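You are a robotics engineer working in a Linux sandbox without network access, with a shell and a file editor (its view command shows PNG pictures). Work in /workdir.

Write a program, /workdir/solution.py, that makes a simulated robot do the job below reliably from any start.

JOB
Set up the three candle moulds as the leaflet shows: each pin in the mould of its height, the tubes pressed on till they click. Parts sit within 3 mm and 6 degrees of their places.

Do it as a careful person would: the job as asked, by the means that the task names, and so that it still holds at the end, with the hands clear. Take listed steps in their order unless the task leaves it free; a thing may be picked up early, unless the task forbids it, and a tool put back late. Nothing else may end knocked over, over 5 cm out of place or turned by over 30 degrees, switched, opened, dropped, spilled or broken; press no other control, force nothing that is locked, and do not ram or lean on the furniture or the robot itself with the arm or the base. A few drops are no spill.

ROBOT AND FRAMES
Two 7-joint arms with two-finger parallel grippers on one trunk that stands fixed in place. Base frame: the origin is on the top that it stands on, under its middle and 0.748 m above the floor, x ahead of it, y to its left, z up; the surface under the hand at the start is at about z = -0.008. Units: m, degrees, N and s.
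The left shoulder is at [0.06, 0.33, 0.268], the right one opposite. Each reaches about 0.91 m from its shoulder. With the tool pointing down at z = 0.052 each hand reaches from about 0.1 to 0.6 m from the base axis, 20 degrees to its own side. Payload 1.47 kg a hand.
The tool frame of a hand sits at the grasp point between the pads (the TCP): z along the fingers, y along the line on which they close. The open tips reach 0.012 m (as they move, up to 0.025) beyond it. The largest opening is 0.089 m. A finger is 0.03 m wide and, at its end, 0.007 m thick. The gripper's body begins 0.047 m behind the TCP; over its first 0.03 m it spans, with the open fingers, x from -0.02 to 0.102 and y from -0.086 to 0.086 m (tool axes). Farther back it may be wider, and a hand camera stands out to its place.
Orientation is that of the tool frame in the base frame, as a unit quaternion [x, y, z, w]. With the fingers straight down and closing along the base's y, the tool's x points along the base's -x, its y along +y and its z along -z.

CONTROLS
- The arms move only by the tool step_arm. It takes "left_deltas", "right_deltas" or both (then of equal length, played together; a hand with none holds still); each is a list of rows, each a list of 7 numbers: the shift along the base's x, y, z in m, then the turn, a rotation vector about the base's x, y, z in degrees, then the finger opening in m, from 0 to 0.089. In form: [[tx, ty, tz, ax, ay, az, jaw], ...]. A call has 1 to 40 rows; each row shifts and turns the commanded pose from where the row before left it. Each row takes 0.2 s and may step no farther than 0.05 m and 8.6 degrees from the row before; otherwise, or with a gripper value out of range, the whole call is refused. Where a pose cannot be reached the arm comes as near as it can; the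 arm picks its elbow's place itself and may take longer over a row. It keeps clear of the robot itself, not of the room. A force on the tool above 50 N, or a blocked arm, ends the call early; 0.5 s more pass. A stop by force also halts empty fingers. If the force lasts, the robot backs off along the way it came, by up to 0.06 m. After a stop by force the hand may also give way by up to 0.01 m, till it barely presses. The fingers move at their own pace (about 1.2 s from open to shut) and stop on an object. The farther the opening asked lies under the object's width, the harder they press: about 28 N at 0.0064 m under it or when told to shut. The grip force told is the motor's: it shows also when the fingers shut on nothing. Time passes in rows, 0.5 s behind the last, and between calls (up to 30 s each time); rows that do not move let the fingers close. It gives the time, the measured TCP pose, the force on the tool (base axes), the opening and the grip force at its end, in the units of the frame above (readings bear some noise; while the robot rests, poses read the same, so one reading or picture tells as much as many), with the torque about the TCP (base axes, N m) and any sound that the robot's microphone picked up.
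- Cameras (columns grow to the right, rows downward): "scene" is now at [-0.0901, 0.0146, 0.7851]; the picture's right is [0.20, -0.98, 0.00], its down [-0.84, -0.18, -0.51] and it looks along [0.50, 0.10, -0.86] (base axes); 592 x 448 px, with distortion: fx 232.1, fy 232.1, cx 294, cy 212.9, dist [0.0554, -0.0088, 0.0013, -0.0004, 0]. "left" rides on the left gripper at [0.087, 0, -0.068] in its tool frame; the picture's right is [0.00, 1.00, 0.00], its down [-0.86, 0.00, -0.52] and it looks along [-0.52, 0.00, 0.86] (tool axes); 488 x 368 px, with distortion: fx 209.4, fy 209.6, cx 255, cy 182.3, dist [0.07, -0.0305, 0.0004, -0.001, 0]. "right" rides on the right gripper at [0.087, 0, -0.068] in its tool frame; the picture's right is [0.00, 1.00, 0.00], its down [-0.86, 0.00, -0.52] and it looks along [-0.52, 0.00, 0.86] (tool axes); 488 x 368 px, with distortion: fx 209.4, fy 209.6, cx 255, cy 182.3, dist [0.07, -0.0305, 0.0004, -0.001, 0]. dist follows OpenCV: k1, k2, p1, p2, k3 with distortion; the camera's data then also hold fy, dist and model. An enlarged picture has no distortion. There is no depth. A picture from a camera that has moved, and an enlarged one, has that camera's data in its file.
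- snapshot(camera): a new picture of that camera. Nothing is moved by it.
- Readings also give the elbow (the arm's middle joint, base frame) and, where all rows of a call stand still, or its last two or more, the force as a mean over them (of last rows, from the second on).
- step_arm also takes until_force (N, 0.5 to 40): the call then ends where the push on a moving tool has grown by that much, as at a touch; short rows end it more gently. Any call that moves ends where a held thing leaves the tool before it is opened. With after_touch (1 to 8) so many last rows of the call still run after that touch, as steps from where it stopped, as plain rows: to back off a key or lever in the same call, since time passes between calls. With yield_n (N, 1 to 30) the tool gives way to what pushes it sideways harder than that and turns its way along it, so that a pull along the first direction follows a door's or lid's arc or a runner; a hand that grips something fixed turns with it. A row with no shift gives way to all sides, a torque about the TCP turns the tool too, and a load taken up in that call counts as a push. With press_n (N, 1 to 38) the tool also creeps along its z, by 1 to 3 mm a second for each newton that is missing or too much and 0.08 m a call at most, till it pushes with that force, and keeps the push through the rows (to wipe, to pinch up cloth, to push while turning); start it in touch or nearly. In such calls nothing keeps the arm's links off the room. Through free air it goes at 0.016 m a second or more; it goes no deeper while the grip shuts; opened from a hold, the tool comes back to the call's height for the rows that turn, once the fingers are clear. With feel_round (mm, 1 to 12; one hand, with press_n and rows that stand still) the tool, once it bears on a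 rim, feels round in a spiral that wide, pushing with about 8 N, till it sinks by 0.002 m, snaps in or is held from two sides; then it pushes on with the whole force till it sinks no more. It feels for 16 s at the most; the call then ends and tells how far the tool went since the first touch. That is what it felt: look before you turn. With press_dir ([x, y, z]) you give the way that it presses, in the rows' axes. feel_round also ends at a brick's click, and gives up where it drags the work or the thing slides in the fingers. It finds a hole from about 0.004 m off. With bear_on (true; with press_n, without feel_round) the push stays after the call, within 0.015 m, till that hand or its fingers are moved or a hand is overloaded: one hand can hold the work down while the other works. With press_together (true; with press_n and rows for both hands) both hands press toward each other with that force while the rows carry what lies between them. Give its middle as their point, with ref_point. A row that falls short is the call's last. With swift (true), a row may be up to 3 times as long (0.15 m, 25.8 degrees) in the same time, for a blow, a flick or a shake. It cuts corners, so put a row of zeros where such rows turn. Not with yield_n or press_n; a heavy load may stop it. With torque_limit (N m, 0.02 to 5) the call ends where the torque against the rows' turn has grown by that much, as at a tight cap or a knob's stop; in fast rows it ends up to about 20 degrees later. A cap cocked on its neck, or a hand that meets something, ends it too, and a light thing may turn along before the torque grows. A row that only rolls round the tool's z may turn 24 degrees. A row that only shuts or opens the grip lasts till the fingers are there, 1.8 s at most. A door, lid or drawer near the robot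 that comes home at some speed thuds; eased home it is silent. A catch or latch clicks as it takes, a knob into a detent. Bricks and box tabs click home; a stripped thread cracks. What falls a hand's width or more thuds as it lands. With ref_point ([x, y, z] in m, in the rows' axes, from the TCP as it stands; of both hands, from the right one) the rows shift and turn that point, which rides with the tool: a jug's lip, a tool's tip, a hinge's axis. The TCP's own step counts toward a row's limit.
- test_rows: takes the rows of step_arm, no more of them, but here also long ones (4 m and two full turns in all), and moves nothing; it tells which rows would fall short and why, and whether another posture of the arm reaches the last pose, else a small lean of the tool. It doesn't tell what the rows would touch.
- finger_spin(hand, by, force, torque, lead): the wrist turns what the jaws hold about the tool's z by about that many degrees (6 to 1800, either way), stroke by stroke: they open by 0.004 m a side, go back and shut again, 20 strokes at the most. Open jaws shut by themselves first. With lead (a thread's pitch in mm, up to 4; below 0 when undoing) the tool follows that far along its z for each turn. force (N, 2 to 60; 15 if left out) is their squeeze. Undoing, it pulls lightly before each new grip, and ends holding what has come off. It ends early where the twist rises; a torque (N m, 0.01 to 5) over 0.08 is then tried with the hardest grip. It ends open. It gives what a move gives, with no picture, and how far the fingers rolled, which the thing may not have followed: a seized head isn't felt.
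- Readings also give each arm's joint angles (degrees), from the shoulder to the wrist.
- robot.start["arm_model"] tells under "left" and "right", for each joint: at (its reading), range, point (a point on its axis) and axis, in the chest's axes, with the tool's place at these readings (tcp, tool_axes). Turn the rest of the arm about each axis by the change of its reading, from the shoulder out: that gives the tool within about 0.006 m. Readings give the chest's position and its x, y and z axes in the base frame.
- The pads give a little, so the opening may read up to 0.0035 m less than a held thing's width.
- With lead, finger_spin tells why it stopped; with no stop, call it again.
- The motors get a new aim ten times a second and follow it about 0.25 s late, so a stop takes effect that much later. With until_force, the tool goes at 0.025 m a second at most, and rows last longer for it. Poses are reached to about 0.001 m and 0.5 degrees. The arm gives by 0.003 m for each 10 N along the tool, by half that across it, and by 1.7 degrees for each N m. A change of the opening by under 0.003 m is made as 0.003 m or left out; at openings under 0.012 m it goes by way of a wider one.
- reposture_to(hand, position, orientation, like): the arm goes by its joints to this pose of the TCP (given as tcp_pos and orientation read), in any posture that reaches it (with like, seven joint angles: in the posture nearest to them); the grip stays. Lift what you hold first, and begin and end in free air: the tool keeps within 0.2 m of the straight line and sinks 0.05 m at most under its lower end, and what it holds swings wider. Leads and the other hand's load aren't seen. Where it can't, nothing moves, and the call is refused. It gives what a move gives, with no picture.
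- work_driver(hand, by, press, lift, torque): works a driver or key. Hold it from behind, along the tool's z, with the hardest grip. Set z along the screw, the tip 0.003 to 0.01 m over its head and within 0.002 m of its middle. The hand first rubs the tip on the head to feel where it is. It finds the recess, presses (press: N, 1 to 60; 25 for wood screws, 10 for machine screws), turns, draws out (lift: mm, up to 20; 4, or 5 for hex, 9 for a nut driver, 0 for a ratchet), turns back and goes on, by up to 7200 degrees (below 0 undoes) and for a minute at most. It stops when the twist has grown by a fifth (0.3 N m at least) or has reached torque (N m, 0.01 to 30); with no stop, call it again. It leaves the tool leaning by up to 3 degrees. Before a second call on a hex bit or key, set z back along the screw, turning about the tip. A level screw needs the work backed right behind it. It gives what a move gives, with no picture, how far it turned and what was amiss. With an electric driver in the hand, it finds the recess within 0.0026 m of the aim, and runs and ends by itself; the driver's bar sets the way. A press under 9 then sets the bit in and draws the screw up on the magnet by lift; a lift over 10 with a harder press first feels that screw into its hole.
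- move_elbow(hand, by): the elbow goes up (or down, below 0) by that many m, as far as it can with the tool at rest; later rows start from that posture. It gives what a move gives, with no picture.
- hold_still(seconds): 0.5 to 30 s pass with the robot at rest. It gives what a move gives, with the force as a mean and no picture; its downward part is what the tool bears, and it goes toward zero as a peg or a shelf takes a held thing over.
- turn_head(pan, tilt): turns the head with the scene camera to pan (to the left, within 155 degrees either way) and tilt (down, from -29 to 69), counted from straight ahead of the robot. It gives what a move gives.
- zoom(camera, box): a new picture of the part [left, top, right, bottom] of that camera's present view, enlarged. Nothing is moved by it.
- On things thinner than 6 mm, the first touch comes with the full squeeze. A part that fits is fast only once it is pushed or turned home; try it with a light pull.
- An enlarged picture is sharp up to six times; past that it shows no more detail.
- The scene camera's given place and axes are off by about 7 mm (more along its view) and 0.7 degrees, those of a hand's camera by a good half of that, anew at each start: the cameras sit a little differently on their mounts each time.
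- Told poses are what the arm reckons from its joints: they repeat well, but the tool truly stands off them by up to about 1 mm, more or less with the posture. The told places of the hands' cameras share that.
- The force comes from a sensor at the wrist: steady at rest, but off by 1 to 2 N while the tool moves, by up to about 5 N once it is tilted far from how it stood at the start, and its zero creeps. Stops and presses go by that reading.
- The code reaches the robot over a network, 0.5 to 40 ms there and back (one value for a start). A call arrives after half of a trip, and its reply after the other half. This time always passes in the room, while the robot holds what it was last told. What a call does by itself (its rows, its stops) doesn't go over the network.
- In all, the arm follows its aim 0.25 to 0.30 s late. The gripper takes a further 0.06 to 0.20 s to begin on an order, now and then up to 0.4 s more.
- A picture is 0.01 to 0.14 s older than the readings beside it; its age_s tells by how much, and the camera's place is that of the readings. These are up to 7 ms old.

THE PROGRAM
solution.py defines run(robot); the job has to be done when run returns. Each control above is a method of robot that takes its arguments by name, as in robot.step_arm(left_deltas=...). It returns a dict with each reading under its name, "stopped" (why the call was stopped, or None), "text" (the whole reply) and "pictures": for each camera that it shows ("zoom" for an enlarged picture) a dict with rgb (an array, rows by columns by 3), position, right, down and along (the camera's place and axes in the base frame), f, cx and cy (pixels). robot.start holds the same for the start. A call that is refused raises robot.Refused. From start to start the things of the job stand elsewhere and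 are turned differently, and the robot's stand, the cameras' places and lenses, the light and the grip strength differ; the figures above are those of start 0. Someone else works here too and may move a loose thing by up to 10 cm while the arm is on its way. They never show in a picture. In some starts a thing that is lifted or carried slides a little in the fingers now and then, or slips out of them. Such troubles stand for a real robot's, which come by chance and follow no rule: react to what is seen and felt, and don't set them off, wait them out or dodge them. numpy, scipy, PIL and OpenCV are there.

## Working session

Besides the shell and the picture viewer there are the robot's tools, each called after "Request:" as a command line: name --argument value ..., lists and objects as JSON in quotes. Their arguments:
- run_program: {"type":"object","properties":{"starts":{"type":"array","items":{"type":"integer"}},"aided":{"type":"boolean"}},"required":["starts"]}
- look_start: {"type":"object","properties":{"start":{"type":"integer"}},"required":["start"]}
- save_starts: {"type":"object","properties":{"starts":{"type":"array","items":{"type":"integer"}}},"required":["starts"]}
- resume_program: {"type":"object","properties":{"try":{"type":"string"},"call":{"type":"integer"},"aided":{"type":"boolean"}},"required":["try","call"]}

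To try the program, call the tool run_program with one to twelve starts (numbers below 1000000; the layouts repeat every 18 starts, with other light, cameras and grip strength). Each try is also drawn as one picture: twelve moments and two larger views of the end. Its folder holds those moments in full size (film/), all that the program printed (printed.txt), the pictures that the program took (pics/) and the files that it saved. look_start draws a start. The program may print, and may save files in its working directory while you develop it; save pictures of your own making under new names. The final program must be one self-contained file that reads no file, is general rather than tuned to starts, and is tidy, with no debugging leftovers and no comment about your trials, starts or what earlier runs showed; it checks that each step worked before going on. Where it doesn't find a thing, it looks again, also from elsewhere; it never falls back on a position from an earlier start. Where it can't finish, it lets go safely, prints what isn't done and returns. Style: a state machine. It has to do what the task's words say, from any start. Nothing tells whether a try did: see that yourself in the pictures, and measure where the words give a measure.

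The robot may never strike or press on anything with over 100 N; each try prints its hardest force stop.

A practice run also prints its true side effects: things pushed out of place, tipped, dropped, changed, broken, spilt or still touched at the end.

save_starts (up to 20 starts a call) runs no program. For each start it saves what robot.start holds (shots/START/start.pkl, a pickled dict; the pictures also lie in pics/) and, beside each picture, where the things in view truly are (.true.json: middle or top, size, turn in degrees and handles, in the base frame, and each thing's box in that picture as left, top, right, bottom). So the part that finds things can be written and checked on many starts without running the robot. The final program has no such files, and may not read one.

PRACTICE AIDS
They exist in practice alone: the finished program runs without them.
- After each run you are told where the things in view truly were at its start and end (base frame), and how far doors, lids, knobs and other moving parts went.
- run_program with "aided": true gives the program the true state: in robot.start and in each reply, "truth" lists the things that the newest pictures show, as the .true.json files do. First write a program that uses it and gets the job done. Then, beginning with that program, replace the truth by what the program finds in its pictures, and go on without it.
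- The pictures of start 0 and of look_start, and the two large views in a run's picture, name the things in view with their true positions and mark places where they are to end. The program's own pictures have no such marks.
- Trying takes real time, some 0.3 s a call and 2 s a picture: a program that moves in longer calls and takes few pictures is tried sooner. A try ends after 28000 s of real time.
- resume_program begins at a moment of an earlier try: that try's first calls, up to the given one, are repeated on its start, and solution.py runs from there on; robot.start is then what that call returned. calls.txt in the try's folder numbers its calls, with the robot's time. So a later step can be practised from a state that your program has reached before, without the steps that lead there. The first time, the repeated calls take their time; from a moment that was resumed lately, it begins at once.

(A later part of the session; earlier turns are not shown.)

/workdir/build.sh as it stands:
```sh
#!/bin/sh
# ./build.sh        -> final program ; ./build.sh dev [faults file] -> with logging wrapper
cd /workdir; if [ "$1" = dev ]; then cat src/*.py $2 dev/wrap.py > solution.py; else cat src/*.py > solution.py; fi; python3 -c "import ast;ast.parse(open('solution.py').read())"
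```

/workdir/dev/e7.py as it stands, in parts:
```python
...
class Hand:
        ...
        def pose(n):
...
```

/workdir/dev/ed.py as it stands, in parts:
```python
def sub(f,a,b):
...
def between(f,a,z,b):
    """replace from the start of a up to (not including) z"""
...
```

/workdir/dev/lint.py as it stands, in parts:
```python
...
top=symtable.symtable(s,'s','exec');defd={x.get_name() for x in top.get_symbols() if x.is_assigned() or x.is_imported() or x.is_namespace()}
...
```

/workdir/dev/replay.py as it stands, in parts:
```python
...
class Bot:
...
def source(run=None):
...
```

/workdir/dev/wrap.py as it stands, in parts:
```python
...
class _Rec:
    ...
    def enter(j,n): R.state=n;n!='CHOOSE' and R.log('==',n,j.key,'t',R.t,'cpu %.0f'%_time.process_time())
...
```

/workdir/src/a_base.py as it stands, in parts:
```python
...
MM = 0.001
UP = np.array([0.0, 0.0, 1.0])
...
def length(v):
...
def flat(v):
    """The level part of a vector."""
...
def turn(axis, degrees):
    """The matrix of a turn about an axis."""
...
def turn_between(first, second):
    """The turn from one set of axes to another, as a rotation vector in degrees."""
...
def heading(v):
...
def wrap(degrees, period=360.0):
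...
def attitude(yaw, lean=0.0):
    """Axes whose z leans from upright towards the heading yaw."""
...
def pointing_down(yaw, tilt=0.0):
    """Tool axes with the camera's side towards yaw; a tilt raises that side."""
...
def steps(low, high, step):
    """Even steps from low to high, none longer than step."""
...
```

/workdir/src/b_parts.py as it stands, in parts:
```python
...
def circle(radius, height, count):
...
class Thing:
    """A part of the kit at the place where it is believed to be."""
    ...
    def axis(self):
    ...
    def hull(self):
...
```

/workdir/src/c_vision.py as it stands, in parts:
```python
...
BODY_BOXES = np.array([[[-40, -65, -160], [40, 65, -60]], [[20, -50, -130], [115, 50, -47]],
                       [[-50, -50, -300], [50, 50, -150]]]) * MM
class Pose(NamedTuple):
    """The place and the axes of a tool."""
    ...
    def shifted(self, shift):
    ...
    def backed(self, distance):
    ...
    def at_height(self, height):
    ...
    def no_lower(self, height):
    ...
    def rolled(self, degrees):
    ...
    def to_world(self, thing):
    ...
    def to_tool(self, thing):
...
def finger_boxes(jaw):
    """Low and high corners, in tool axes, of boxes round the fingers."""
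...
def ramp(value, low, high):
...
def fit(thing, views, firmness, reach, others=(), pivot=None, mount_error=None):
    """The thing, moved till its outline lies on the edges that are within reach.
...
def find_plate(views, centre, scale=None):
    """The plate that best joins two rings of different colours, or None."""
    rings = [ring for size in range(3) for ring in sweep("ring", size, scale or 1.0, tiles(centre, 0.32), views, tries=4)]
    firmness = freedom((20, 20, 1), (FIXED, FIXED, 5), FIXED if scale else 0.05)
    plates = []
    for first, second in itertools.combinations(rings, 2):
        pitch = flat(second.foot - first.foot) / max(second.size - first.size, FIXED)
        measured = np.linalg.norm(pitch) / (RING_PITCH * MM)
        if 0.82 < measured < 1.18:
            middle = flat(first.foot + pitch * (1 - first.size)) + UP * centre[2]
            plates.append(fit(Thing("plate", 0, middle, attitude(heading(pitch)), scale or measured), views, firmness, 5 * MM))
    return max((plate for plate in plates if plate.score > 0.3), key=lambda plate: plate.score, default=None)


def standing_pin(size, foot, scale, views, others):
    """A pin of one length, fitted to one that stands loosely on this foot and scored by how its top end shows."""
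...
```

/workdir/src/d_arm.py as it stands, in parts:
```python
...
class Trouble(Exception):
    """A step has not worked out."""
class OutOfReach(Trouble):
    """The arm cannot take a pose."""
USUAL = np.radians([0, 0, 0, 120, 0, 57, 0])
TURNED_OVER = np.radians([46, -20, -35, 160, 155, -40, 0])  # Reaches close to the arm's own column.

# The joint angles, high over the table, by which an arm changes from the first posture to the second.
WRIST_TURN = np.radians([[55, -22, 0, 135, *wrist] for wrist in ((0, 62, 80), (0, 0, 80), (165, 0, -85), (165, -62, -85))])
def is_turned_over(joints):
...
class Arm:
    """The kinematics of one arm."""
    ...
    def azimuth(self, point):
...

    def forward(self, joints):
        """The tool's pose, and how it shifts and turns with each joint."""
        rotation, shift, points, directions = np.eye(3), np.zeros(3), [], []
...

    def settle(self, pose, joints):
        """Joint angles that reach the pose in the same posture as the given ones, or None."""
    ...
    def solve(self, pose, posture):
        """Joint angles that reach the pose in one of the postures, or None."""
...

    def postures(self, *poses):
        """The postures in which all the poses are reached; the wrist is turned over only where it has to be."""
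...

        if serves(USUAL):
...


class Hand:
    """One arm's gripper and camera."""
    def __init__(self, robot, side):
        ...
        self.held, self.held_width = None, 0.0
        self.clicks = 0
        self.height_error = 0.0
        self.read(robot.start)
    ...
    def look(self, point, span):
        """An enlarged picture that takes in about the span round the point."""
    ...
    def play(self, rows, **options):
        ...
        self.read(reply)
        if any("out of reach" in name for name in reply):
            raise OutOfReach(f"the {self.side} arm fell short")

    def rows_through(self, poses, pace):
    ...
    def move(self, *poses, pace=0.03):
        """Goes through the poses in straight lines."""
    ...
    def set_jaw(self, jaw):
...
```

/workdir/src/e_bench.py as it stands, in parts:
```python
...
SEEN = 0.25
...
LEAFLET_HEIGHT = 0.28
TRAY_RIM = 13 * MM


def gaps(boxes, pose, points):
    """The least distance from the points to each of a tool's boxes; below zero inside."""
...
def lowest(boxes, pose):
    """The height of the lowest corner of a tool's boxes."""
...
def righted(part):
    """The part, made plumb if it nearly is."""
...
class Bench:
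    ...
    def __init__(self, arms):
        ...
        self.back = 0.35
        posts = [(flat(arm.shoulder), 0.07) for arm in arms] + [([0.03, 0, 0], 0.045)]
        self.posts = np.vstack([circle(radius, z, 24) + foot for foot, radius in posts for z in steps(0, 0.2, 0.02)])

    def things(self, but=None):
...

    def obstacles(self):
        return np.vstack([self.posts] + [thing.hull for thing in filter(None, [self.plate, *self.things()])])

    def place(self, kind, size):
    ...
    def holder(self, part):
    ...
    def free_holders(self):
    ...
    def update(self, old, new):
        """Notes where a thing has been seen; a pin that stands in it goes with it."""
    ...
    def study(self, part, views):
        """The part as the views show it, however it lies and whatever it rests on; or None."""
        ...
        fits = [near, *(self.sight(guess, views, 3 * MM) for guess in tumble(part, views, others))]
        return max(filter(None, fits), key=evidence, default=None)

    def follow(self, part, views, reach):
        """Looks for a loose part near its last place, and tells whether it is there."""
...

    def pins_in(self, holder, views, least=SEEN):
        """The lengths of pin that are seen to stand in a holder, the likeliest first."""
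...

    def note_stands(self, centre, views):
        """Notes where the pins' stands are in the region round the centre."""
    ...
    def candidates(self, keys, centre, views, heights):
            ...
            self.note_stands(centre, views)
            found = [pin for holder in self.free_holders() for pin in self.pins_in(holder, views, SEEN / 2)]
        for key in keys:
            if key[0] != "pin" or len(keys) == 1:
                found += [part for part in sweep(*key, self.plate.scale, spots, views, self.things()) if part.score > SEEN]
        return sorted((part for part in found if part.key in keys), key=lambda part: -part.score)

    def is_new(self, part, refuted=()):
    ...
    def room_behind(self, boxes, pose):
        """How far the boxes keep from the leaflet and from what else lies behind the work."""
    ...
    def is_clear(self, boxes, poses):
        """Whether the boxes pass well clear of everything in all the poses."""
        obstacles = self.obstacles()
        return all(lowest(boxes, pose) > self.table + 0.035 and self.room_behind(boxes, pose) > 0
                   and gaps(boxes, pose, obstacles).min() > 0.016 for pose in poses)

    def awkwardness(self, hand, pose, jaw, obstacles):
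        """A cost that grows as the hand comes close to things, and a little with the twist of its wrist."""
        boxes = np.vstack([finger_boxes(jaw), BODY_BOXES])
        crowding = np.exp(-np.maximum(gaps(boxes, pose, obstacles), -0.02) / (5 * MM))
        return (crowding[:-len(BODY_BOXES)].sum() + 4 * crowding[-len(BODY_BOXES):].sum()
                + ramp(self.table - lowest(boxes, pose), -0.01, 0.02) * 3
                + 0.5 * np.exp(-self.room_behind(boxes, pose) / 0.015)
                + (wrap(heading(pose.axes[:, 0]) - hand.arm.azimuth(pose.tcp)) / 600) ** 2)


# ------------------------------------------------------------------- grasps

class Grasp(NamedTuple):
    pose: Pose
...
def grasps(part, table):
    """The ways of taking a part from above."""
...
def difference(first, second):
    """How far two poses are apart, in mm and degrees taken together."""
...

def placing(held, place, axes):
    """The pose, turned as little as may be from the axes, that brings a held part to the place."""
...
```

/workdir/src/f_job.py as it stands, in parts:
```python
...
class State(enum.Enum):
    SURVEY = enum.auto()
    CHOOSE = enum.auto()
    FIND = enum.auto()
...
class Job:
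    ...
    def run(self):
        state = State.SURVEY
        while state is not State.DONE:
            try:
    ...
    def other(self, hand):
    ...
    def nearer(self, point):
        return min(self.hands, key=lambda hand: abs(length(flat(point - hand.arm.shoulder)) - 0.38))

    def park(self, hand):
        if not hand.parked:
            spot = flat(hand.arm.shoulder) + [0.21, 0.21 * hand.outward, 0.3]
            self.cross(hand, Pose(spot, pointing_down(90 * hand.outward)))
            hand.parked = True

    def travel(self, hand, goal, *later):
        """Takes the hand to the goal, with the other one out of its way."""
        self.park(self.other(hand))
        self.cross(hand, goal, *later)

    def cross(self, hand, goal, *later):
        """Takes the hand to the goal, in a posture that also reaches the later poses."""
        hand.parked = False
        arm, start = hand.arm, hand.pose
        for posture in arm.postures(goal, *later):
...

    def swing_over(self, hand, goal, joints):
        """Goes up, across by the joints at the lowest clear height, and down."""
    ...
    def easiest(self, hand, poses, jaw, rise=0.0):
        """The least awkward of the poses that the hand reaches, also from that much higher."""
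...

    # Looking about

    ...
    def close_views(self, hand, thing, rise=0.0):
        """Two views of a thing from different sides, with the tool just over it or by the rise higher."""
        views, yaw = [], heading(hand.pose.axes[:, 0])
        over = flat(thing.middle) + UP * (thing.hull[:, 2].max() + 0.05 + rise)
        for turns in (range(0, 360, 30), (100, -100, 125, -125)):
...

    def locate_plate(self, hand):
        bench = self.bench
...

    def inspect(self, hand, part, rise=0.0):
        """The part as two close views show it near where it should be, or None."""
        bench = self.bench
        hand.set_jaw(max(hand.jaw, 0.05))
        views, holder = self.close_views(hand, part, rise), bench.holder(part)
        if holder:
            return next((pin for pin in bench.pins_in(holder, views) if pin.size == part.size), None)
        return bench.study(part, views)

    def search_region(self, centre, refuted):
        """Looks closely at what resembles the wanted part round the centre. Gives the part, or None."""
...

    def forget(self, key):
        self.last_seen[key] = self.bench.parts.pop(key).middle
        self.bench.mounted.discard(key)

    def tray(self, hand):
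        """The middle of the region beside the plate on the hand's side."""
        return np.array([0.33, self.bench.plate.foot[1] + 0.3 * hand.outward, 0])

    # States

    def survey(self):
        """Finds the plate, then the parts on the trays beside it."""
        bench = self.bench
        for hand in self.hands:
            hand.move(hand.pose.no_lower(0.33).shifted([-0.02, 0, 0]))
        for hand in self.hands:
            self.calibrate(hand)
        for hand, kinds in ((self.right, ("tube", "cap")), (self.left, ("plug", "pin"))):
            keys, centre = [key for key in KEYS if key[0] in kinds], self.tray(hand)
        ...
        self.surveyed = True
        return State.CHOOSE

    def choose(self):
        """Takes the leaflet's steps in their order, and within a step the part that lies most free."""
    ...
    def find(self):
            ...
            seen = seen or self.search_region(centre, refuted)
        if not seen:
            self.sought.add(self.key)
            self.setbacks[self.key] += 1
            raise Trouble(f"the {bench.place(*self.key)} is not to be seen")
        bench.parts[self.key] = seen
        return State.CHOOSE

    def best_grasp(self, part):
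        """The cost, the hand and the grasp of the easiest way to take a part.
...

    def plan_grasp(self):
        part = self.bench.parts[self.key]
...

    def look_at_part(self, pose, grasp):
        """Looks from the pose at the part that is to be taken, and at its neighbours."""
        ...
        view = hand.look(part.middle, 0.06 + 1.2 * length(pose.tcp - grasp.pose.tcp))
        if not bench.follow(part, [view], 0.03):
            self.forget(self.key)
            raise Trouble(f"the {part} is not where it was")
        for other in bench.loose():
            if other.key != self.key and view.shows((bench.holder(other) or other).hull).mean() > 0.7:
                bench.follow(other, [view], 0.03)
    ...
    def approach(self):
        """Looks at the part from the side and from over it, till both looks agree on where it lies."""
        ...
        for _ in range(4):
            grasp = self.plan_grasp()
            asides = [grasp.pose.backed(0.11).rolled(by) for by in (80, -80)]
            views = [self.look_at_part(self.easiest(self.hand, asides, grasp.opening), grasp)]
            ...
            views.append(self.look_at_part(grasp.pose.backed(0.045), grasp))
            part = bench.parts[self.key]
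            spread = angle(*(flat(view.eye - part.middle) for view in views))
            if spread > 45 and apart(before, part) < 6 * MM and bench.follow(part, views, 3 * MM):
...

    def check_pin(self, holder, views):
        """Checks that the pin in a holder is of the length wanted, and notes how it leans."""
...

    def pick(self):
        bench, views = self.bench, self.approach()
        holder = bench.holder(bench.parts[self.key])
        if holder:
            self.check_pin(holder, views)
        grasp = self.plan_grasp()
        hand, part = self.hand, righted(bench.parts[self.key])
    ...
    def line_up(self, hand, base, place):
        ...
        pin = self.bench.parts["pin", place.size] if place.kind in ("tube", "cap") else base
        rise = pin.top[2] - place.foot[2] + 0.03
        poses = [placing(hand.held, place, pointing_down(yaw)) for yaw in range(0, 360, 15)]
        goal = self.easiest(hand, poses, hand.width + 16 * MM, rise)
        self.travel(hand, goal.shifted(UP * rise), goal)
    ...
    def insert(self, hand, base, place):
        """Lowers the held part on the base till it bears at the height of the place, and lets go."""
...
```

```bash
cd /workdir && cat dev/ed.py && cat > /tmp/e1.py <<'E'
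import sys;sys.path.insert(0,'dev')
from ed import *
sub('d','''TURNED_OVER = np.radians([46, -20, -35, 160, 155, -40, 0])  # Reaches close to the arm's own column.
''','''TURNED_OVER = np.radians([46, -20, -35, 160, 155, -40, 0])  # Reaches close to the arm's own column.
PARKED = np.radians([-135, 15, 90, 108, -15, 90, 0])  # Turns the shoulder's housing away from the work.
''')
sub('d','''        self.clicks = 0
''','''        self.clicks, self.failed_poses = 0, []
''')
sub('d','''        if any("out of reach" in name for name in reply):
''','''        if any("out of reach" in name for name in reply):
            self.failed_poses.append(self.pose)
''')
between('d','    def postures(self, *poses):','class Hand:','''    def posture_for(self, *poses):
        """The posture in which all the poses are reached, or None. The wrist is turned over only where it has to be."""
        def serves(posture, roll=0):
            return all(self.solve(pose.rolled(roll), posture) is not None for pose in poses)

        if serves(USUAL):
            return USUAL
        close = length(flat(poses[0].tcp - self.shoulder)) < 0.25 and not serves(USUAL, 180)
        return TURNED_OVER if close and serves(TURNED_OVER) else None

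    def reaches(self, *poses):
        return self.posture_for(*poses) is not None


''')
sub('e','''        posts = [(flat(arm.shoulder), 0.07) for arm in arms] + [([0.03, 0, 0], 0.045)]
        self.posts = np.vstack([circle(radius, z, 24) + foot for foot, radius in posts for z in steps(0, 0.2, 0.02)])
''','''        self.columns = [(flat(arm.shoulder), 0.072) for arm in arms] + [([0.03, 0, 0], 0.05)]
''')
sub('e','''    def obstacles(self):
        return np.vstack([self.posts] + [thing.hull for thing in filter(None, [self.plate, *self.things()])])
''','''    def obstacles(self, inset=0.0):
        """Points on the things, and on the room round the robot's columns less an inset."""
        columns = [circle(radius - inset, z, 24) + foot for foot, radius in self.columns for z in steps(0, 0.32, 0.025)]
        return np.vstack(columns + [thing.hull for thing in filter(None, [self.plate, *self.things()])])

    def is_over_table(self, thing):
        return thing.hull[:, 2].min() > self.table - 4 * MM
''')
sub('e','''        return max(filter(None, fits), key=evidence, default=None)
''','''        return max((thing for thing in fits if thing and self.is_over_table(thing)), key=evidence, default=None)
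''')
sub('e','''        return sorted((part for part in found if part.key in keys), key=lambda part: -part.score)
''','''        found = [part for part in found if part.key in keys and self.is_over_table(part)]
        return sorted(found, key=lambda part: -part.score)
''')
between('e','    def pins_in(self','    def note_stands','''    def pin_in(self, holder, views, least=SEEN):
        """The pin that is seen to stand in a holder, or None.

        A pin mirrors what is round it and may seem to end early, so of two lengths that show plainly the longer counts.
        """
        floor = holder.to_world(UP * (7 * MM if holder.kind == "plug" else 0))
        others = [thing for thing in self.things() if self.holder(thing) is not holder]
        pins = [standing_pin(size, floor, holder.scale, views, others) for size in range(3)]
        best = max(pins, key=lambda pin: (min(pin.score, 1.3 * SEEN), pin.size))
        return best if best.score > least else None

''')
sub('e','''            found = [pin for holder in self.free_holders() for pin in self.pins_in(holder, views, SEEN / 2)]
''','''            found += filter(None, (self.pin_in(holder, views, SEEN / 2) for holder in self.free_holders()))
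''')
sub('e','''        obstacles = self.obstacles()
        return all(lowest(boxes, pose) > self.table + 0.035 and self.room_behind(boxes, pose) > 0
                   and gaps(boxes, pose, obstacles).min() > 0.016 for pose in poses)
''','''        obstacles = self.obstacles(CLEARANCE)
        return all(lowest(boxes, pose) > self.table + 0.035 and self.room_behind(boxes, pose) > 0
                   and gaps(boxes, pose, obstacles).min() > CLEARANCE for pose in poses)
''')
sub('e','''TRAY_RIM = 13 * MM
''','''TRAY_RIM = 13 * MM
CLEARANCE = 16 * MM
''')
between('e','    def awkwardness','# ------------------------------------------------------------------- grasps','''    def awkwardness(self, hand, pose, jaw, obstacles):
        """A cost that grows near things, near poses that have failed, and with the twist of the wrist."""
        boxes = np.vstack([finger_boxes(jaw), BODY_BOXES])
        crowding = np.exp(-np.maximum(gaps(boxes, pose, obstacles), -0.02) / (5 * MM))
        twist = abs(wrap(heading(pose.axes[:, 0]) - hand.arm.azimuth(pose.tcp)))
        return (crowding[:-len(BODY_BOXES)].sum() + 4 * crowding[-len(BODY_BOXES):].sum()
                + ramp(self.table - lowest(boxes, pose), -0.01, 0.02) * 3
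                + 0.5 * np.exp(-self.room_behind(boxes, pose) / 0.015)
                + sum(3 * np.exp(-difference(pose, bad.at_height(pose.tcp[2])) / 25) for bad in hand.failed_poses)
                + (twist / 600) ** 2 + ramp(twist, 150, 170))


''')
E
python3 /tmp/e1.py; grep -n "pins_in\|postures\|easiest\|failed_grasps" src/*.py dev/wrap.py | cut -c1-140
```

```text
def sub(f,a,b):
    f='/workdir/'+f if '/' in f else __import__('glob').glob(f'/workdir/src/{f}_*.py')[0]
    s=open(f).read();assert s.count(a)==1,(f,s.count(a),a[:80]);open(f,'w').write(s.replace(a,b))
def between(f,a,z,b):
    """replace from the start of a up to (not including) z"""
    f='/workdir/'+f if '/' in f else __import__('glob').glob(f'/workdir/src/{f}_*.py')[0]
    s=open(f).read();assert s.count(a)==1,(f,s.count(a),a[:80]);i=s.index(a);j=s.index(z,i+1) if z else len(s);open(f,'w').write(s[:i]+b+s[j:])
src/d_arm.py:68:        """Joint angles that reach the pose in one of the postures, or None."""
src/f_job.py:33:        self.last_seen, self.taken_from, self.failed_grasps = {}, {}, []
src/f_job.py:73:        for posture in arm.postures(goal, *later):
src/f_job.py:100:    def easiest(self, hand, poses, jaw, rise=0.0):
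src/f_job.py:108:            if hand.arm.postures(pose, pose.shifted(UP * rise)):
src/f_job.py:129:            self.travel(hand, self.easiest(hand, poses, hand.width))
src/f_job.py:167:        touch = self.easiest(hand, poses, hand.width, 0.04)
src/f_job.py:202:            return next((pin for pin in bench.pins_in(holder, views) if pin.size == part.size), None)
src/f_job.py:288:        """The cost, the hand and the grasp of the easiest way to take a part.
src/f_job.py:302:                            for pose in self.failed_grasps for by in (0, 180))
src/f_job.py:306:            if hand.arm.postures(grasp.pose, grasp.pose.backed(0.11)):
src/f_job.py:324:            self.failed_grasps.append(grasp.pose)
src/f_job.py:342:            views = [self.look_at_part(self.easiest(self.hand, asides, grasp.opening), grasp)]
src/f_job.py:357:        pins = bench.pins_in(holder, views)
src/f_job.py:382:            self.failed_grasps.append(grasp.pose)
src/f_job.py:401:            if all(bench.is_clear(hand.boxes(), poses) and hand.arm.postures(*poses) for hand, poses in ways):
src/f_job.py:447:        goal = self.easiest(hand, poses, hand.width + 16 * MM, rise)
src/f_job.py:529:        top = self.easiest(hand, tops, jaw, 0.025)
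src/f_job.py:573:            pose = self.easiest(hand, poses, hand.width + 16 * MM, 0.05)
```

```bash
cd /workdir && cat > /tmp/e2.py <<'E'
import sys;sys.path.insert(0,'dev')
from ed import *
sub('e','ramp(twist, 150, 170)','ramp(twist, 155, 168)')
sub('f','''    SURVEY = enum.auto()
''','''    RISE = enum.auto()
    SURVEY = enum.auto()
''')
sub('f','self.last_seen, self.taken_from, self.failed_grasps = {}, {}, []','self.last_seen, self.taken_from = {}, {}')
sub('f','''        state = State.SURVEY
''','''        state = State.RISE
''')
between('f','    def park(self','    def travel(','''    def park(self, hand):
        if not hand.parked:
            self.set_wrist(hand, PARKED)
            self.swing_over(hand, hand.arm.forward(PARKED)[0], PARKED)
            hand.parked = True

    def set_wrist(self, hand, posture):
        """Turns the wrist over, or back, if the posture needs that."""
        if is_turned_over(posture) != is_turned_over(hand.joints):
            for joints in WRIST_TURN if is_turned_over(posture) else WRIST_TURN[::-1]:
                self.swing_over(hand, hand.arm.forward(joints)[0], joints)

''')
between('f','''        hand.parked = False
''','    def swing_over','''        posture = hand.arm.posture_for(goal, *later)
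        if posture is None:
            raise OutOfReach(f"the {hand.side} hand does not reach {goal.tcp.round(2)}")
        hand.parked = False
        self.set_wrist(hand, posture)
        start = hand.pose
        if difference(start, goal.at_height(start.tcp[2])) < 15:
            hand.move(start.no_lower(goal.tcp[2]), goal.no_lower(start.tcp[2]), goal)
        else:
            self.swing_over(hand, goal, hand.arm.solve(goal, posture))

''')
between('f','    def easiest(','    # Looking about','''    def enter(self, hand, ways, jaw):
        """Takes the hand to the first pose of the least awkward of the ways. Gives that way's last pose."""
        def cost(way):
            return (sum(self.bench.awkwardness(hand, pose, jaw, obstacles) for pose in way)
                    + length(turn_between(hand.pose.axes, way[0].axes)) / 1000)

        obstacles = self.bench.obstacles()
        for way in itertools.islice((way for way in sorted(ways, key=cost) if hand.arm.reaches(*way)), 4):
            with contextlib.suppress(OutOfReach):
                self.travel(hand, *way)
                return way[-1]
        raise OutOfReach(f"the {hand.side} hand does not get to {ways[0][0].tcp.round(2)}")

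''')
between('f','''        views, yaw = [], heading(hand.pose.axes[:, 0])
''','    def locate_plate','''        over, span = flat(thing.middle) + UP * (thing.hull[:, 2].max() + 0.05 + rise), 0.07 + 0.7 * thing.height
        yaw = heading(hand.pose.axes[:, 0])
        ways = [[Pose(over, pointing_down(yaw + first + by)) for by in steps(0, last, 25)]
                for first in range(0, 360, 20) for last in (100, -100)]
        second = self.enter(hand, ways, hand.width)
        view = hand.look(thing.middle, span)
        self.travel(hand, second)
        return [view, hand.look(thing.middle, span)]

''')
sub('f','''        touch = self.easiest(hand, poses, hand.width, 0.04)
        self.travel(hand, touch.backed(0.04), touch.backed(-0.01))
''','''        touch = self.enter(hand, descents(poses, 0.04), hand.width)
''')
between('f','    def inspect(','    def search_region','''    def inspect(self, hand, part, rise=0.0):
        """The part as two close views show it near where it should be, or None."""
        hand.set_jaw(max(hand.jaw, 0.05))
        views, holder = self.close_views(hand, part, rise), self.bench.holder(part)
        return self.bench.pin_in(holder, views) if holder else self.bench.study(part, views)

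''')
between('f','    def forget(','    def tray(','''    def forget(self, key):
        if key in self.bench.parts:
            self.last_seen[key] = self.bench.parts.pop(key).middle
        self.bench.mounted.discard(key)

    def note(self, seen):
        """Notes what has been seen of the wanted part, and tells whether it was that one. Two pins may have been mixed up."""
        bench = self.bench
        self.forget(self.key)
        if not seen or seen.key in bench.mounted:
            return False
        mistaken = bench.parts.get(seen.key)
        if mistaken:
            bench.parts[self.key] = Thing(*self.key, mistaken.foot, mistaken.axes, mistaken.scale)
        bench.parts[seen.key] = seen
        return seen.key == self.key

''')
sub('f','''    def survey(self):
        """Finds the plate, then the parts on the trays beside it."""
        bench = self.bench
        for hand in self.hands:
            hand.move(hand.pose.no_lower(0.33).shifted([-0.02, 0, 0]))
''','''    def rise(self):
        for hand in self.hands:
            hand.move(hand.pose.no_lower(0.33).shifted([-0.02, 0, 0]))
        return State.SURVEY

    def survey(self):
        """Finds the plate, then the parts on the trays beside it."""
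        bench = self.bench
''')
sub('f','''        if not seen:
            self.sought.add(self.key)
''','''        if not self.note(seen):
            self.sought.add(self.key)
''')
sub('f','''        bench.parts[self.key] = seen
        return State.CHOOSE

    def best_grasp''','''        return State.CHOOSE

    def best_grasp''')
between('f','    def best_grasp','    def plan_grasp','''    def grasp_cost(self, part, hand, grasp, obstacles):
        """A pin is best taken so that the pads straighten it, and a cap so that there is room to put it on."""
        bench, place = self.bench, self.bench.place(*part.key)
        mounting = hand if righted(part).axis[2] > 0.75 else self.other(hand)
        cost = (bench.awkwardness(hand, grasp.pose, grasp.opening, obstacles) + hand.arm.distance(part.middle)
                + 5 * (mounting.arm.distance(place.foot) > 0.69))
        if bench.holder(part):
            cost += 0.03 * np.degrees(part.axis @ grasp.pose.axes[:, 0]) ** 2
        if part.kind == "cap" and mounting is hand:
            goal = placing(grasp.pose.to_tool(part), place, grasp.pose.axes)
            cost += min(bench.awkwardness(hand, goal.rolled(by), grasp.opening, obstacles) for by in (0, 180))
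        return cost

    def best_grasp(self, part):
        """The cost, the hand and the grasp of the easiest way to take a part."""
        obstacles = self.bench.obstacles()
        options = [(self.grasp_cost(part, hand, grasp, obstacles), hand, grasp)
                   for hand in self.hands if hand.arm.distance(part.middle) < 0.72
                   for grasp in grasps(part, self.bench.table)]
        for cost, hand, grasp in sorted(options, key=lambda option: option[0]):
            if hand.arm.reaches(grasp.pose, grasp.pose.backed(0.11)):
                return cost, hand, grasp
        return np.inf, None, None

''')
between('f','    def look_at_part','        if not bench.follow(part, [view], 0.03)','''    def look_at_part(self, distance, rolls):
        """Looks at the part that is to be taken, and at its neighbours, with the hand rolled from the grasp."""
        bench, grasp = self.bench, self.plan_grasp()
        hand, part, over = self.hand, bench.parts[self.key], grasp.pose.backed(distance)
        try:
            self.enter(hand, [[*map(over.rolled, steps(roll, 0, 27)), grasp.pose] for roll in rolls], grasp.opening)
        except OutOfReach:
            hand.failed_poses.append(grasp.pose)
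            raise
        hand.set_jaw(max(grasp.opening, 0.06))
        view = hand.look(part.middle, 0.06 + 1.2 * distance)
''')
between('f','''            grasp = self.plan_grasp()
            asides =''','''            part = bench.parts[self.key]
            spread''','''            views = [self.look_at_part(0.11, (80, -80))]
            before = bench.parts[self.key]
            views.append(self.look_at_part(0.045, [0]))
''')
between('f','    def check_pin','''        grasp = self.plan_grasp()
        hand, part = self.hand, righted''','''    def pick(self):
        bench, views = self.bench, self.approach()
        holder = bench.holder(bench.parts[self.key])
        if holder and not self.note(bench.pin_in(holder, views)):
            raise Trouble(f"the {bench.place(*self.key)} is not in this {holder.kind}")
''')
sub('f','''            self.failed_grasps.append(grasp.pose)
''','''            hand.failed_poses += [grasp.pose, grasp.pose.rolled(180)]
''')
sub('f','hand.arm.postures(*poses)','hand.arm.reaches(*poses)')
sub('f','''        rise = pin.top[2] - place.foot[2] + 0.03
''','')
sub('f','''        goal = self.easiest(hand, poses, hand.width + 16 * MM, rise)
        self.travel(hand, goal.shifted(UP * rise), goal)
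''','''        goal = self.enter(hand, descents(poses, pin.top[2] - place.foot[2] + 0.03), hand.width + 16 * MM)
''')
sub('f','''        poses = [placing(hand.held, place, pointing_down(yaw)) for yaw in range(0, 360, 15)]
''','''        nearest = placing(hand.held, place, hand.pose.axes)
        turns = range(0, 360, 180 if place.kind == "cap" else 15)
        poses = [placing(hand.held, place, turn(UP, by) @ nearest.axes) for by in turns]
''')
sub('f','''        top = self.easiest(hand, tops, jaw, 0.025)
        self.travel(hand, top.backed(0.025), top)
''','''        top = self.enter(hand, descents(tops, 0.025), jaw)
''')
sub('f','''        self.forget(self.key)
        if seen:
            bench.parts[self.key] = seen
        if not seen or not bench.sits''','''        if not self.note(seen) or not bench.sits''')
sub('f','''            pose = self.easiest(hand, poses, hand.width + 16 * MM, 0.05)
            self.travel(hand, pose.backed(0.05), pose)
''','''            self.enter(hand, descents(poses, 0.05), hand.width + 16 * MM)
''')
sub('f','abs(length(flat(point - hand.arm.shoulder)) - 0.38)','abs(hand.arm.distance(point) - 0.38)')
sub('d','''    def forward(self, joints):''','''    def distance(self, point):
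        return length(flat(point - self.shoulder))

    def forward(self, joints):''')
sub('d','length(flat(poses[0].tcp - self.shoulder)) < 0.25','self.distance(poses[0].tcp) < 0.25')
sub('e','''def placing(held''','''def descents(poses, rise):
    """For each pose, the way straight down to it."""
    return [(pose.shifted(UP * rise), pose) for pose in poses]


def placing(held''')
E
python3 /tmp/e2.py; python3 dev/lint.py; cat > /tmp/t2.py <<'E'
import sys;sys.path.insert(0,'dev')
from replay import *
G={};exec(source(),G);globals().update(G)
b=Bot('030_start83',0)
for s in('left','right'):
  A=Arm(b.start,s)
  for q in (np.degrees(PARKED),[-135,15,90,108,-15,72,0],[-140,15,105,110,-15,75,0],[-140,15,105,110,-15,100,0],[-140,15,105,110,-15,50,0]):
    p=A.forward(np.radians(q))[0];print(q,p.tcp*1000,p.axes[:,2]*100,heading(p.axes[:,0]))
E
python3 /tmp/t2.py
```

```text
attrs never read set()
unknown attrs set()
long lines [651, 1444] total 1818
[-135.   15.   90.  108.  -15.   90.    0.] [297.6 658.9 261.7] [-22.  -20.3 -95.4] 40.20179110096974
[-135, 15, 90, 108, -15, 72, 0] [358.3 710.8 274. ] [   1.6   -0.2 -100. ] 40.42959175307469
[-140, 15, 105, 110, -15, 75, 0] [399.9 640.7 287.5] [  -0.7   -0.5 -100. ] 30.40597436743031
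[-140, 15, 105, 110, -15, 100, 0] [303.7 584.3 279.6] [-37.1 -21.9 -90.2] 30.388169538636724
[-140, 15, 105, 110, -15, 50, 0] [484.1 690.2 341.9] [ 35.8  20.9 -91. ] 30.424710165086317
[-135.   15.   90.  108.  -15.   90.    0.] [ 297.6 -659.   261.7] [-22.   20.2 -95.4] -40.19731647440826
[-135, 15, 90, 108, -15, 72, 0] [ 358.3 -710.9  274. ] [   1.6    0.2 -100. ] -40.422686566596894
[-140, 15, 105, 110, -15, 75, 0] [ 399.8 -640.8  287.6] [  -0.7    0.5 -100. ] -30.399261842498397
[-140, 15, 105, 110, -15, 100, 0] [ 303.6 -584.3  279.6] [-37.1  21.8 -90.3] -30.385310516335704
[-140, 15, 105, 110, -15, 50, 0] [ 484.  -690.2  341.9] [ 35.8 -20.9 -91. ] -30.413658983182895
```

```bash
cd /workdir && cat > /tmp/t2.py <<'E'
import sys;sys.path.insert(0,'dev')
from replay import *
G={};exec(source(),G);globals().update(G)
b=Bot('030_start83',0)
A=Arm(b.start,'left')
for q in ([-150,25,120,120,-20,78,0],[-145,25,115,120,-20,78,0]):
  for spot in ([.37,.56,.3],[.38,.55,.29]):
    j=A.settle(Pose(np.array(spot),pointing_down(35)),np.radians(q));print(None if j is None else np.degrees(j))
p=A.forward(np.radians([-150,28,122,122,-24,74,0]))[0];print(p.tcp*1000,p.axes[:,2]*100,heading(p.axes[:,0]))
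E
python3 /tmp/t2.py
```

```text
[-150.1   33.7  128.   122.   -26.2   81.3   22.3]
[-148.6   32.8  127.4  123.2  -25.9   79.3   23.8]
[-147.7   35.4  126.8  121.8  -27.9   82.3   23.9]
[-146.1   34.5  126.   123.   -27.7   80.3   25.4]
[383.4 587.7 274.7] [   2.     0.1 -100. ] 18.186449713894238
```

```bash
cd /workdir && python3 - <<'E'
import sys;sys.path.insert(0,'dev')
from ed import *
sub('d','[-135, 15, 90, 108, -15, 90, 0]','[-148, 34, 127, 122, -26, 81, 23]')
sub('f','''"""Notes what has been seen of the wanted part, and tells whether it was that one. Two pins may have been mixed up."""''','''"""Notes what is seen where the wanted part was sought, and tells whether it is that part.

        If it is another pin, the two have been taken for each other.
        """''')
sub('c','''            plates.append(fit(Thing("plate", 0, middle, attitude(heading(pitch)), scale or measured), views, firmness, 5 * MM))
''','''            guess = Thing("plate", 0, middle, attitude(heading(pitch)), scale or measured)
            plates.append(fit(guess, views, firmness, 5 * MM))
''')
E
cat dev/lint.py | head -30; python3 dev/lint.py; ./build.sh dev
```

```text
"""poor man's lint: undefined globals, unused globals/methods/attributes, long lines"""
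import ast,builtins,glob,re,symtable
s=''.join(open(f).read() for f in sorted(glob.glob('/workdir/src/*.py')))
top=symtable.symtable(s,'s','exec');defd={x.get_name() for x in top.get_symbols() if x.is_assigned() or x.is_imported() or x.is_namespace()}
def walk(t):
    for x in t.get_symbols():
        if x.is_global() and x.get_name() not in defd and x.get_name()!='self' and not hasattr(builtins,x.get_name()): print('undefined',x.get_name(),'in',t.get_name())
    for c in t.get_children(): walk(c)
walk(top)
T=ast.parse(s)
for n in defd|{f.name for f in ast.walk(T) if isinstance(f,ast.FunctionDef)}:
    if len(re.findall(r'\b'+n+r'\b',s,re.I))<2 and n[0]!='_': print('unused',n)
stored={a.attr for a in ast.walk(T) if isinstance(a,ast.Attribute) and isinstance(a.ctx,ast.Store)}
loaded={a.attr for a in ast.walk(T) if isinstance(a,ast.Attribute) and isinstance(a.ctx,ast.Load)}
print('attrs never read',stored-loaded)
known=stored|{f.name for f in ast.walk(T) if isinstance(f,ast.FunctionDef)}|{'tcp','axes','opening'}
print('unknown attrs',{(a.value.id,a.attr) for a in ast.walk(T) if isinstance(a,ast.Attribute) and isinstance(a.value,ast.Name) and a.value.id in('self','hand','bench','part','giver','taker','grasp','pose','view','arm','thing','pin','tube','base','place','goal') and a.attr not in known})
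print('long lines',[i+1 for i,l in enumerate(s.split('\n')) if len(l)>125],'total',s.count('\n'))
attrs never read set()
unknown attrs set()
long lines [] total 1822
```

Request:
run_program --starts '[83,84,90,93]' --aided true

```text
start 83: the program ran to its end; ended at 6 s after 3 calls; force stops 0; side effects: none; picture: runs/032_start83/film.png
truly, at the start (base frame, m): mould plate middle [0.254, 0.184, 0.006], turned -19.0 degrees; small mould plug middle [0.375, 0.44, 0.013], turned -97.0 degrees; short wick pin middle [0.261, 0.382, 0.036], turned -97.0 degrees; small centring cap middle [0.28, -0.238, 0.009], turned -91.0 degrees; medium mould plug middle [0.366, 0.36, 0.013], turned -97.0 degrees; medium wick pin middle [0.277, 0.524, 0.044], turned -97.0 degrees; medium centring cap middle [0.282, -0.162, 0.009], turned -91.0 degrees; large mould plug middle [0.385, 0.519, 0.013], turned -97.0 degrees; long wick pin middle [0.266, 0.452, 0.051], turned -97.0 degrees; large centring cap middle [0.284, -0.086, 0.009], turned -91.0 degrees; small mould tube middle [0.446, -0.32, 0.015], turned -67.0 degrees; medium mould tube middle [0.388, -0.088, 0.035], turned -91.0 degrees; large mould tube middle [0.386, -0.165, 0.043], turned -91.0 degrees; leaflet middle [0.594, 0.194, 0.131], turned -86.0 degrees; tube tray middle [0.334, -0.163, 0.004], turned -91.0 degrees; yellow t-shirt middle [0.58, -0.26, 0.032], its own corners (two of the hem, then the upper outer ends) [[0.483, -0.29, 0.001], [0.575, -0.295, -0.001], [0.647, -0.334, 0.002], [0.548, -0.164, -0.001]], the middle of its top edge [0.676, -0.222, 0.009], 23% lying open
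truly, at the end (base frame, m): mould plate middle [0.254, 0.184, 0.006], turned -19.0 degrees; small mould plug middle [0.375, 0.44, 0.013], turned -97.0 degrees; short wick pin middle [0.261, 0.382, 0.036], turned -97.0 degrees; small centring cap middle [0.28, -0.238, 0.009], turned -91.0 degrees; medium mould plug middle [0.366, 0.36, 0.013], turned -97.0 degrees; medium wick pin middle [0.277, 0.524, 0.044], turned -97.0 degrees; medium centring cap middle [0.282, -0.162, 0.009], turned -91.0 degrees; large mould plug middle [0.385, 0.519, 0.013], turned -97.0 degrees; long wick pin middle [0.266, 0.452, 0.051], turned -97.0 degrees; large centring cap middle [0.284, -0.086, 0.009], turned -91.0 degrees; small mould tube middle [0.446, -0.32, 0.015], turned -67.0 degrees; medium mould tube middle [0.388, -0.088, 0.035], turned -91.0 degrees; large mould tube middle [0.386, -0.165, 0.043], turned -91.0 degrees; leaflet middle [0.594, 0.194, 0.131], turned -86.0 degrees; tube tray middle [0.334, -0.163, 0.004], turned -91.0 degrees; yellow t-shirt middle [0.58, -0.26, 0.032], its own corners (two of the hem, then the upper outer ends) [[0.483, -0.29, 0.001], [0.575, -0.295, -0.001], [0.647, -0.334, 0.002], [0.548, -0.164, -0.001]], the middle of its top edge [0.676, -0.222, 0.009], 23% lying open
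[2] Setback in SURVEY: the plate is not to be seen.
[2] Setback in SURVEY: the plate is not to be seen.
[2] Setback in SURVEY: the plate is not to be seen.
[2] Setback in WITHDRAW: the left hand has no clear way to [0.4 0.6 0.3].
[2] Not done: small plug, medium plug, large plug, small pin, medium pin, large pin, small tube, medium tube, large tube, small cap, medium cap, large cap.

start 84: the program ran to its end; ended at 146 s after 66 calls; force stops 0; side effects: none; picture: runs/032_start84/film.png
truly, at the start (base frame, m): mould plate middle [0.232, 0.196, 0.004], turned 177.0 degrees; small mould plug middle [0.354, 0.409, 0.01], turned -90.0 degrees; small centring cap middle [0.361, -0.234, 0.007], turned -3.0 degrees; medium mould plug middle [0.354, 0.333, 0.01], turned -90.0 degrees; medium centring cap middle [0.272, -0.229, 0.007], turned -3.0 degrees; large mould plug middle [0.354, 0.485, 0.01], turned -90.0 degrees; large centring cap middle [0.183, -0.225, 0.007], turned -3.0 degrees; small mould tube middle [0.365, -0.145, 0.024], turned -3.0 degrees; medium mould tube middle [0.188, -0.136, 0.032], turned -3.0 degrees; large mould tube middle [0.314, -0.353, 0.018], turned -160.0 degrees; leaflet middle [0.542, 0.099, 0.128], turned -93.0 degrees; yellow t-shirt middle [0.518, -0.296, 0.03], its own corners (two of the hem, then the upper outer ends) [[0.42, -0.323, -0.001], [0.511, -0.331, -0.003], [0.582, -0.372, 0.0], [0.489, -0.199, -0.003]], the middle of its top edge [0.615, -0.262, 0.006], 23% lying open; tube tray middle [0.274, -0.185, 0.001], turned -3.0 degrees
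truly, at the end (base frame, m): mould plate middle [0.232, 0.196, 0.004], turned 177.0 degrees; small mould plug middle [0.354, 0.409, 0.01], turned -90.0 degrees; short wick pin middle [0.251, 0.342, 0.032], turned -90.0 degrees; small centring cap middle [0.361, -0.234, 0.007], turned -3.0 degrees; medium mould plug middle [0.354, 0.333, 0.01], turned -90.0 degrees; medium wick pin middle [0.252, 0.478, 0.039], turned -90.0 degrees; medium centring cap middle [0.272, -0.229, 0.007], turned -3.0 degrees; large mould plug middle [0.354, 0.485, 0.01], turned -90.0 degrees; long wick pin middle [0.25, 0.408, 0.046], turned -90.0 degrees; large centring cap middle [0.183, -0.225, 0.007], turned -3.0 degrees; small mould tube middle [0.365, -0.145, 0.024], turned -3.0 degrees; medium mould tube middle [0.188, -0.136, 0.032], turned -3.0 degrees; large mould tube middle [0.314, -0.353, 0.018], turned -160.0 degrees; plug tray middle [0.31, 0.409, 0.006], turned -90.0 degrees; leaflet middle [0.542, 0.099, 0.128], turned -93.0 degrees; yellow t-shirt middle [0.518, -0.296, 0.03], its own corners (two of the hem, then the upper outer ends) [[0.42, -0.323, -0.001], [0.511, -0.331, -0.003], [0.582, -0.372, 0.0], [0.489, -0.199, -0.003]], the middle of its top edge [0.615, -0.262, 0.006], 23% lying open
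[25] Setback in SURVEY: the plate is not to be seen.
[45] Setback in SURVEY: the plate is not to be seen.
[65] Setback in SURVEY: the plate is not to be seen.
[65] Setback in WITHDRAW: the left hand has no clear way to [0.4 0.6 0.3].
[65] Not done: small plug, medium plug, large plug, small pin, medium pin, large pin, small tube, medium tube, large tube, small cap, medium cap, large cap.

start 90: the program ran to its end; ended at 6 s after 3 calls; force stops 0; side effects: none; picture: runs/032_start90/film.png
truly, at the start (base frame, m): mould plate middle [0.34, 0.156, -0.001], turned 171.0 degrees; small mould plug middle [0.39, 0.412, 0.006], turned -95.0 degrees; small centring cap middle [0.331, -0.256, 0.003], turned -86.0 degrees; medium mould plug middle [0.383, 0.337, 0.006], turned -95.0 degrees; medium centring cap middle [0.326, -0.18, 0.003], turned -86.0 degrees; large mould plug middle [0.396, 0.488, 0.006], turned -95.0 degrees; large centring cap middle [0.322, -0.103, 0.003], turned -86.0 degrees; small mould tube middle [0.451, -0.326, 0.008], turned -123.0 degrees; medium mould tube middle [0.422, -0.097, 0.027], turned -86.0 degrees; large mould tube middle [0.404, -0.222, 0.018], turned -45.0 degrees; leaflet middle [0.613, 0.183, 0.124], turned -92.0 degrees; tube tray middle [0.377, -0.177, -0.003], turned -86.0 degrees; yellow t-shirt middle [0.629, -0.258, 0.025], its own corners (two of the hem, then the upper outer ends) [[0.534, -0.295, -0.005], [0.626, -0.294, -0.007], [0.701, -0.327, -0.005], [0.59, -0.165, -0.007]], the middle of its top edge [0.721, -0.213, 0.002], 23% lying open; plug tray middle [0.346, 0.416, 0.001], turned -95.0 degrees
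truly, at the end (base frame, m): mould plate middle [0.34, 0.156, -0.001], turned 171.0 degrees; small mould plug middle [0.39, 0.412, 0.006], turned -95.0 degrees; small centring cap middle [0.331, -0.256, 0.003], turned -86.0 degrees; medium mould plug middle [0.383, 0.337, 0.006], turned -95.0 degrees; medium centring cap middle [0.326, -0.18, 0.003], turned -86.0 degrees; large mould plug middle [0.396, 0.488, 0.006], turned -95.0 degrees; large centring cap middle [0.322, -0.103, 0.003], turned -86.0 degrees; small mould tube middle [0.451, -0.326, 0.008], turned -123.0 degrees; medium mould tube middle [0.422, -0.097, 0.027], turned -86.0 degrees; large mould tube middle [0.404, -0.222, 0.018], turned -45.0 degrees; leaflet middle [0.613, 0.183, 0.124], turned -92.0 degrees; tube tray middle [0.377, -0.177, -0.003], turned -86.0 degrees; yellow t-shirt middle [0.629, -0.258, 0.025], its own corners (two of the hem, then the upper outer ends) [[0.534, -0.295, -0.005], [0.626, -0.294, -0.007], [0.701, -0.327, -0.005], [0.59, -0.165, -0.007]], the middle of its top edge [0.721, -0.213, 0.002], 23% lying open; plug tray middle [0.346, 0.416, 0.001], turned -95.0 degrees
[2] Setback in SURVEY: the plate is not to be seen.
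[2] Setback in SURVEY: the plate is not to be seen.
[2] Setback in SURVEY: the plate is not to be seen.
[2] Setback in WITHDRAW: the left hand has no clear way to [0.4 0.6 0.3].
[2] Not done: small plug, medium plug, large plug, small pin, medium pin, large pin, small tube, medium tube, large tube, small cap, medium cap, large cap.

start 93: the program ran to its end; ended at 140 s after 66 calls; force stops 0; side effects: none; picture: runs/032_start93/film.png
truly, at the start (base frame, m): mould plate middle [0.254, 0.099, 0.006], turned -49.0 degrees; small mould plug middle [0.364, 0.371, 0.012], turned -96.0 degrees; small centring cap middle [0.229, -0.302, 0.008], turned -95.0 degrees; medium mould plug middle [0.356, 0.294, 0.012], turned -96.0 degrees; medium centring cap middle [0.236, -0.22, 0.008], turned -95.0 degrees; large mould plug middle [0.372, 0.447, 0.012], turned -96.0 degrees; large centring cap middle [0.243, -0.138, 0.008], turned -95.0 degrees; small mould tube middle [0.295, -0.286, 0.018], turned -29.0 degrees; medium mould tube middle [0.341, -0.146, 0.034], turned -95.0 degrees; large mould tube middle [0.334, -0.228, 0.041], turned -95.0 degrees; yellow t-shirt middle [0.525, -0.336, 0.032], its own corners (two of the hem, then the upper outer ends) [[0.426, -0.359, 0.001], [0.517, -0.371, -0.001], [0.587, -0.413, 0.002], [0.499, -0.238, -0.001]], the middle of its top edge [0.622, -0.304, 0.008], 23% lying open; leaflet middle [0.564, 0.143, 0.13], turned -92.0 degrees; tube tray middle [0.285, -0.224, 0.003], turned -95.0 degrees
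truly, at the end (base frame, m): mould plate middle [0.254, 0.099, 0.006], turned -49.0 degrees; small mould plug middle [0.364, 0.371, 0.012], turned -96.0 degrees; short wick pin middle [0.253, 0.314, 0.034], turned -96.0 degrees; small centring cap middle [0.229, -0.302, 0.008], turned -95.0 degrees; medium mould plug middle [0.356, 0.294, 0.012], turned -96.0 degrees; medium wick pin middle [0.268, 0.449, 0.042], turned -96.0 degrees; medium centring cap middle [0.236, -0.22, 0.008], turned -95.0 degrees; large mould plug middle [0.372, 0.447, 0.012], turned -96.0 degrees; long wick pin middle [0.262, 0.381, 0.049], turned -96.0 degrees; large centring cap middle [0.243, -0.138, 0.008], turned -95.0 degrees; small mould tube middle [0.295, -0.286, 0.018], turned -29.0 degrees; medium mould tube middle [0.341, -0.146, 0.034], turned -95.0 degrees; large mould tube middle [0.334, -0.228, 0.041], turned -95.0 degrees; leaflet middle [0.564, 0.143, 0.13], turned -92.0 degrees; plug tray middle [0.32, 0.376, 0.007], turned -96.0 degrees; yellow t-shirt middle [0.525, -0.336, 0.032], its own corners (two of the hem, then the upper outer ends) [[0.426, -0.359, 0.001], [0.517, -0.371, -0.001], [0.587, -0.413, 0.002], [0.499, -0.238, -0.001]], the middle of its top edge [0.622, -0.304, 0.008], 23% lying open
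[25] Setback in SURVEY: the plate is not to be seen.
[45] Setback in SURVEY: the plate is not to be seen.
[65] Setback in SURVEY: the plate is not to be seen.
[65] Setback in WITHDRAW: the left hand has no clear way to [0.4 0.6 0.3].
[65] Not done: small plug, medium plug, large plug, small pin, medium pin, large pin, small tube, medium tube, large tube, small cap, medium cap, large cap.
```

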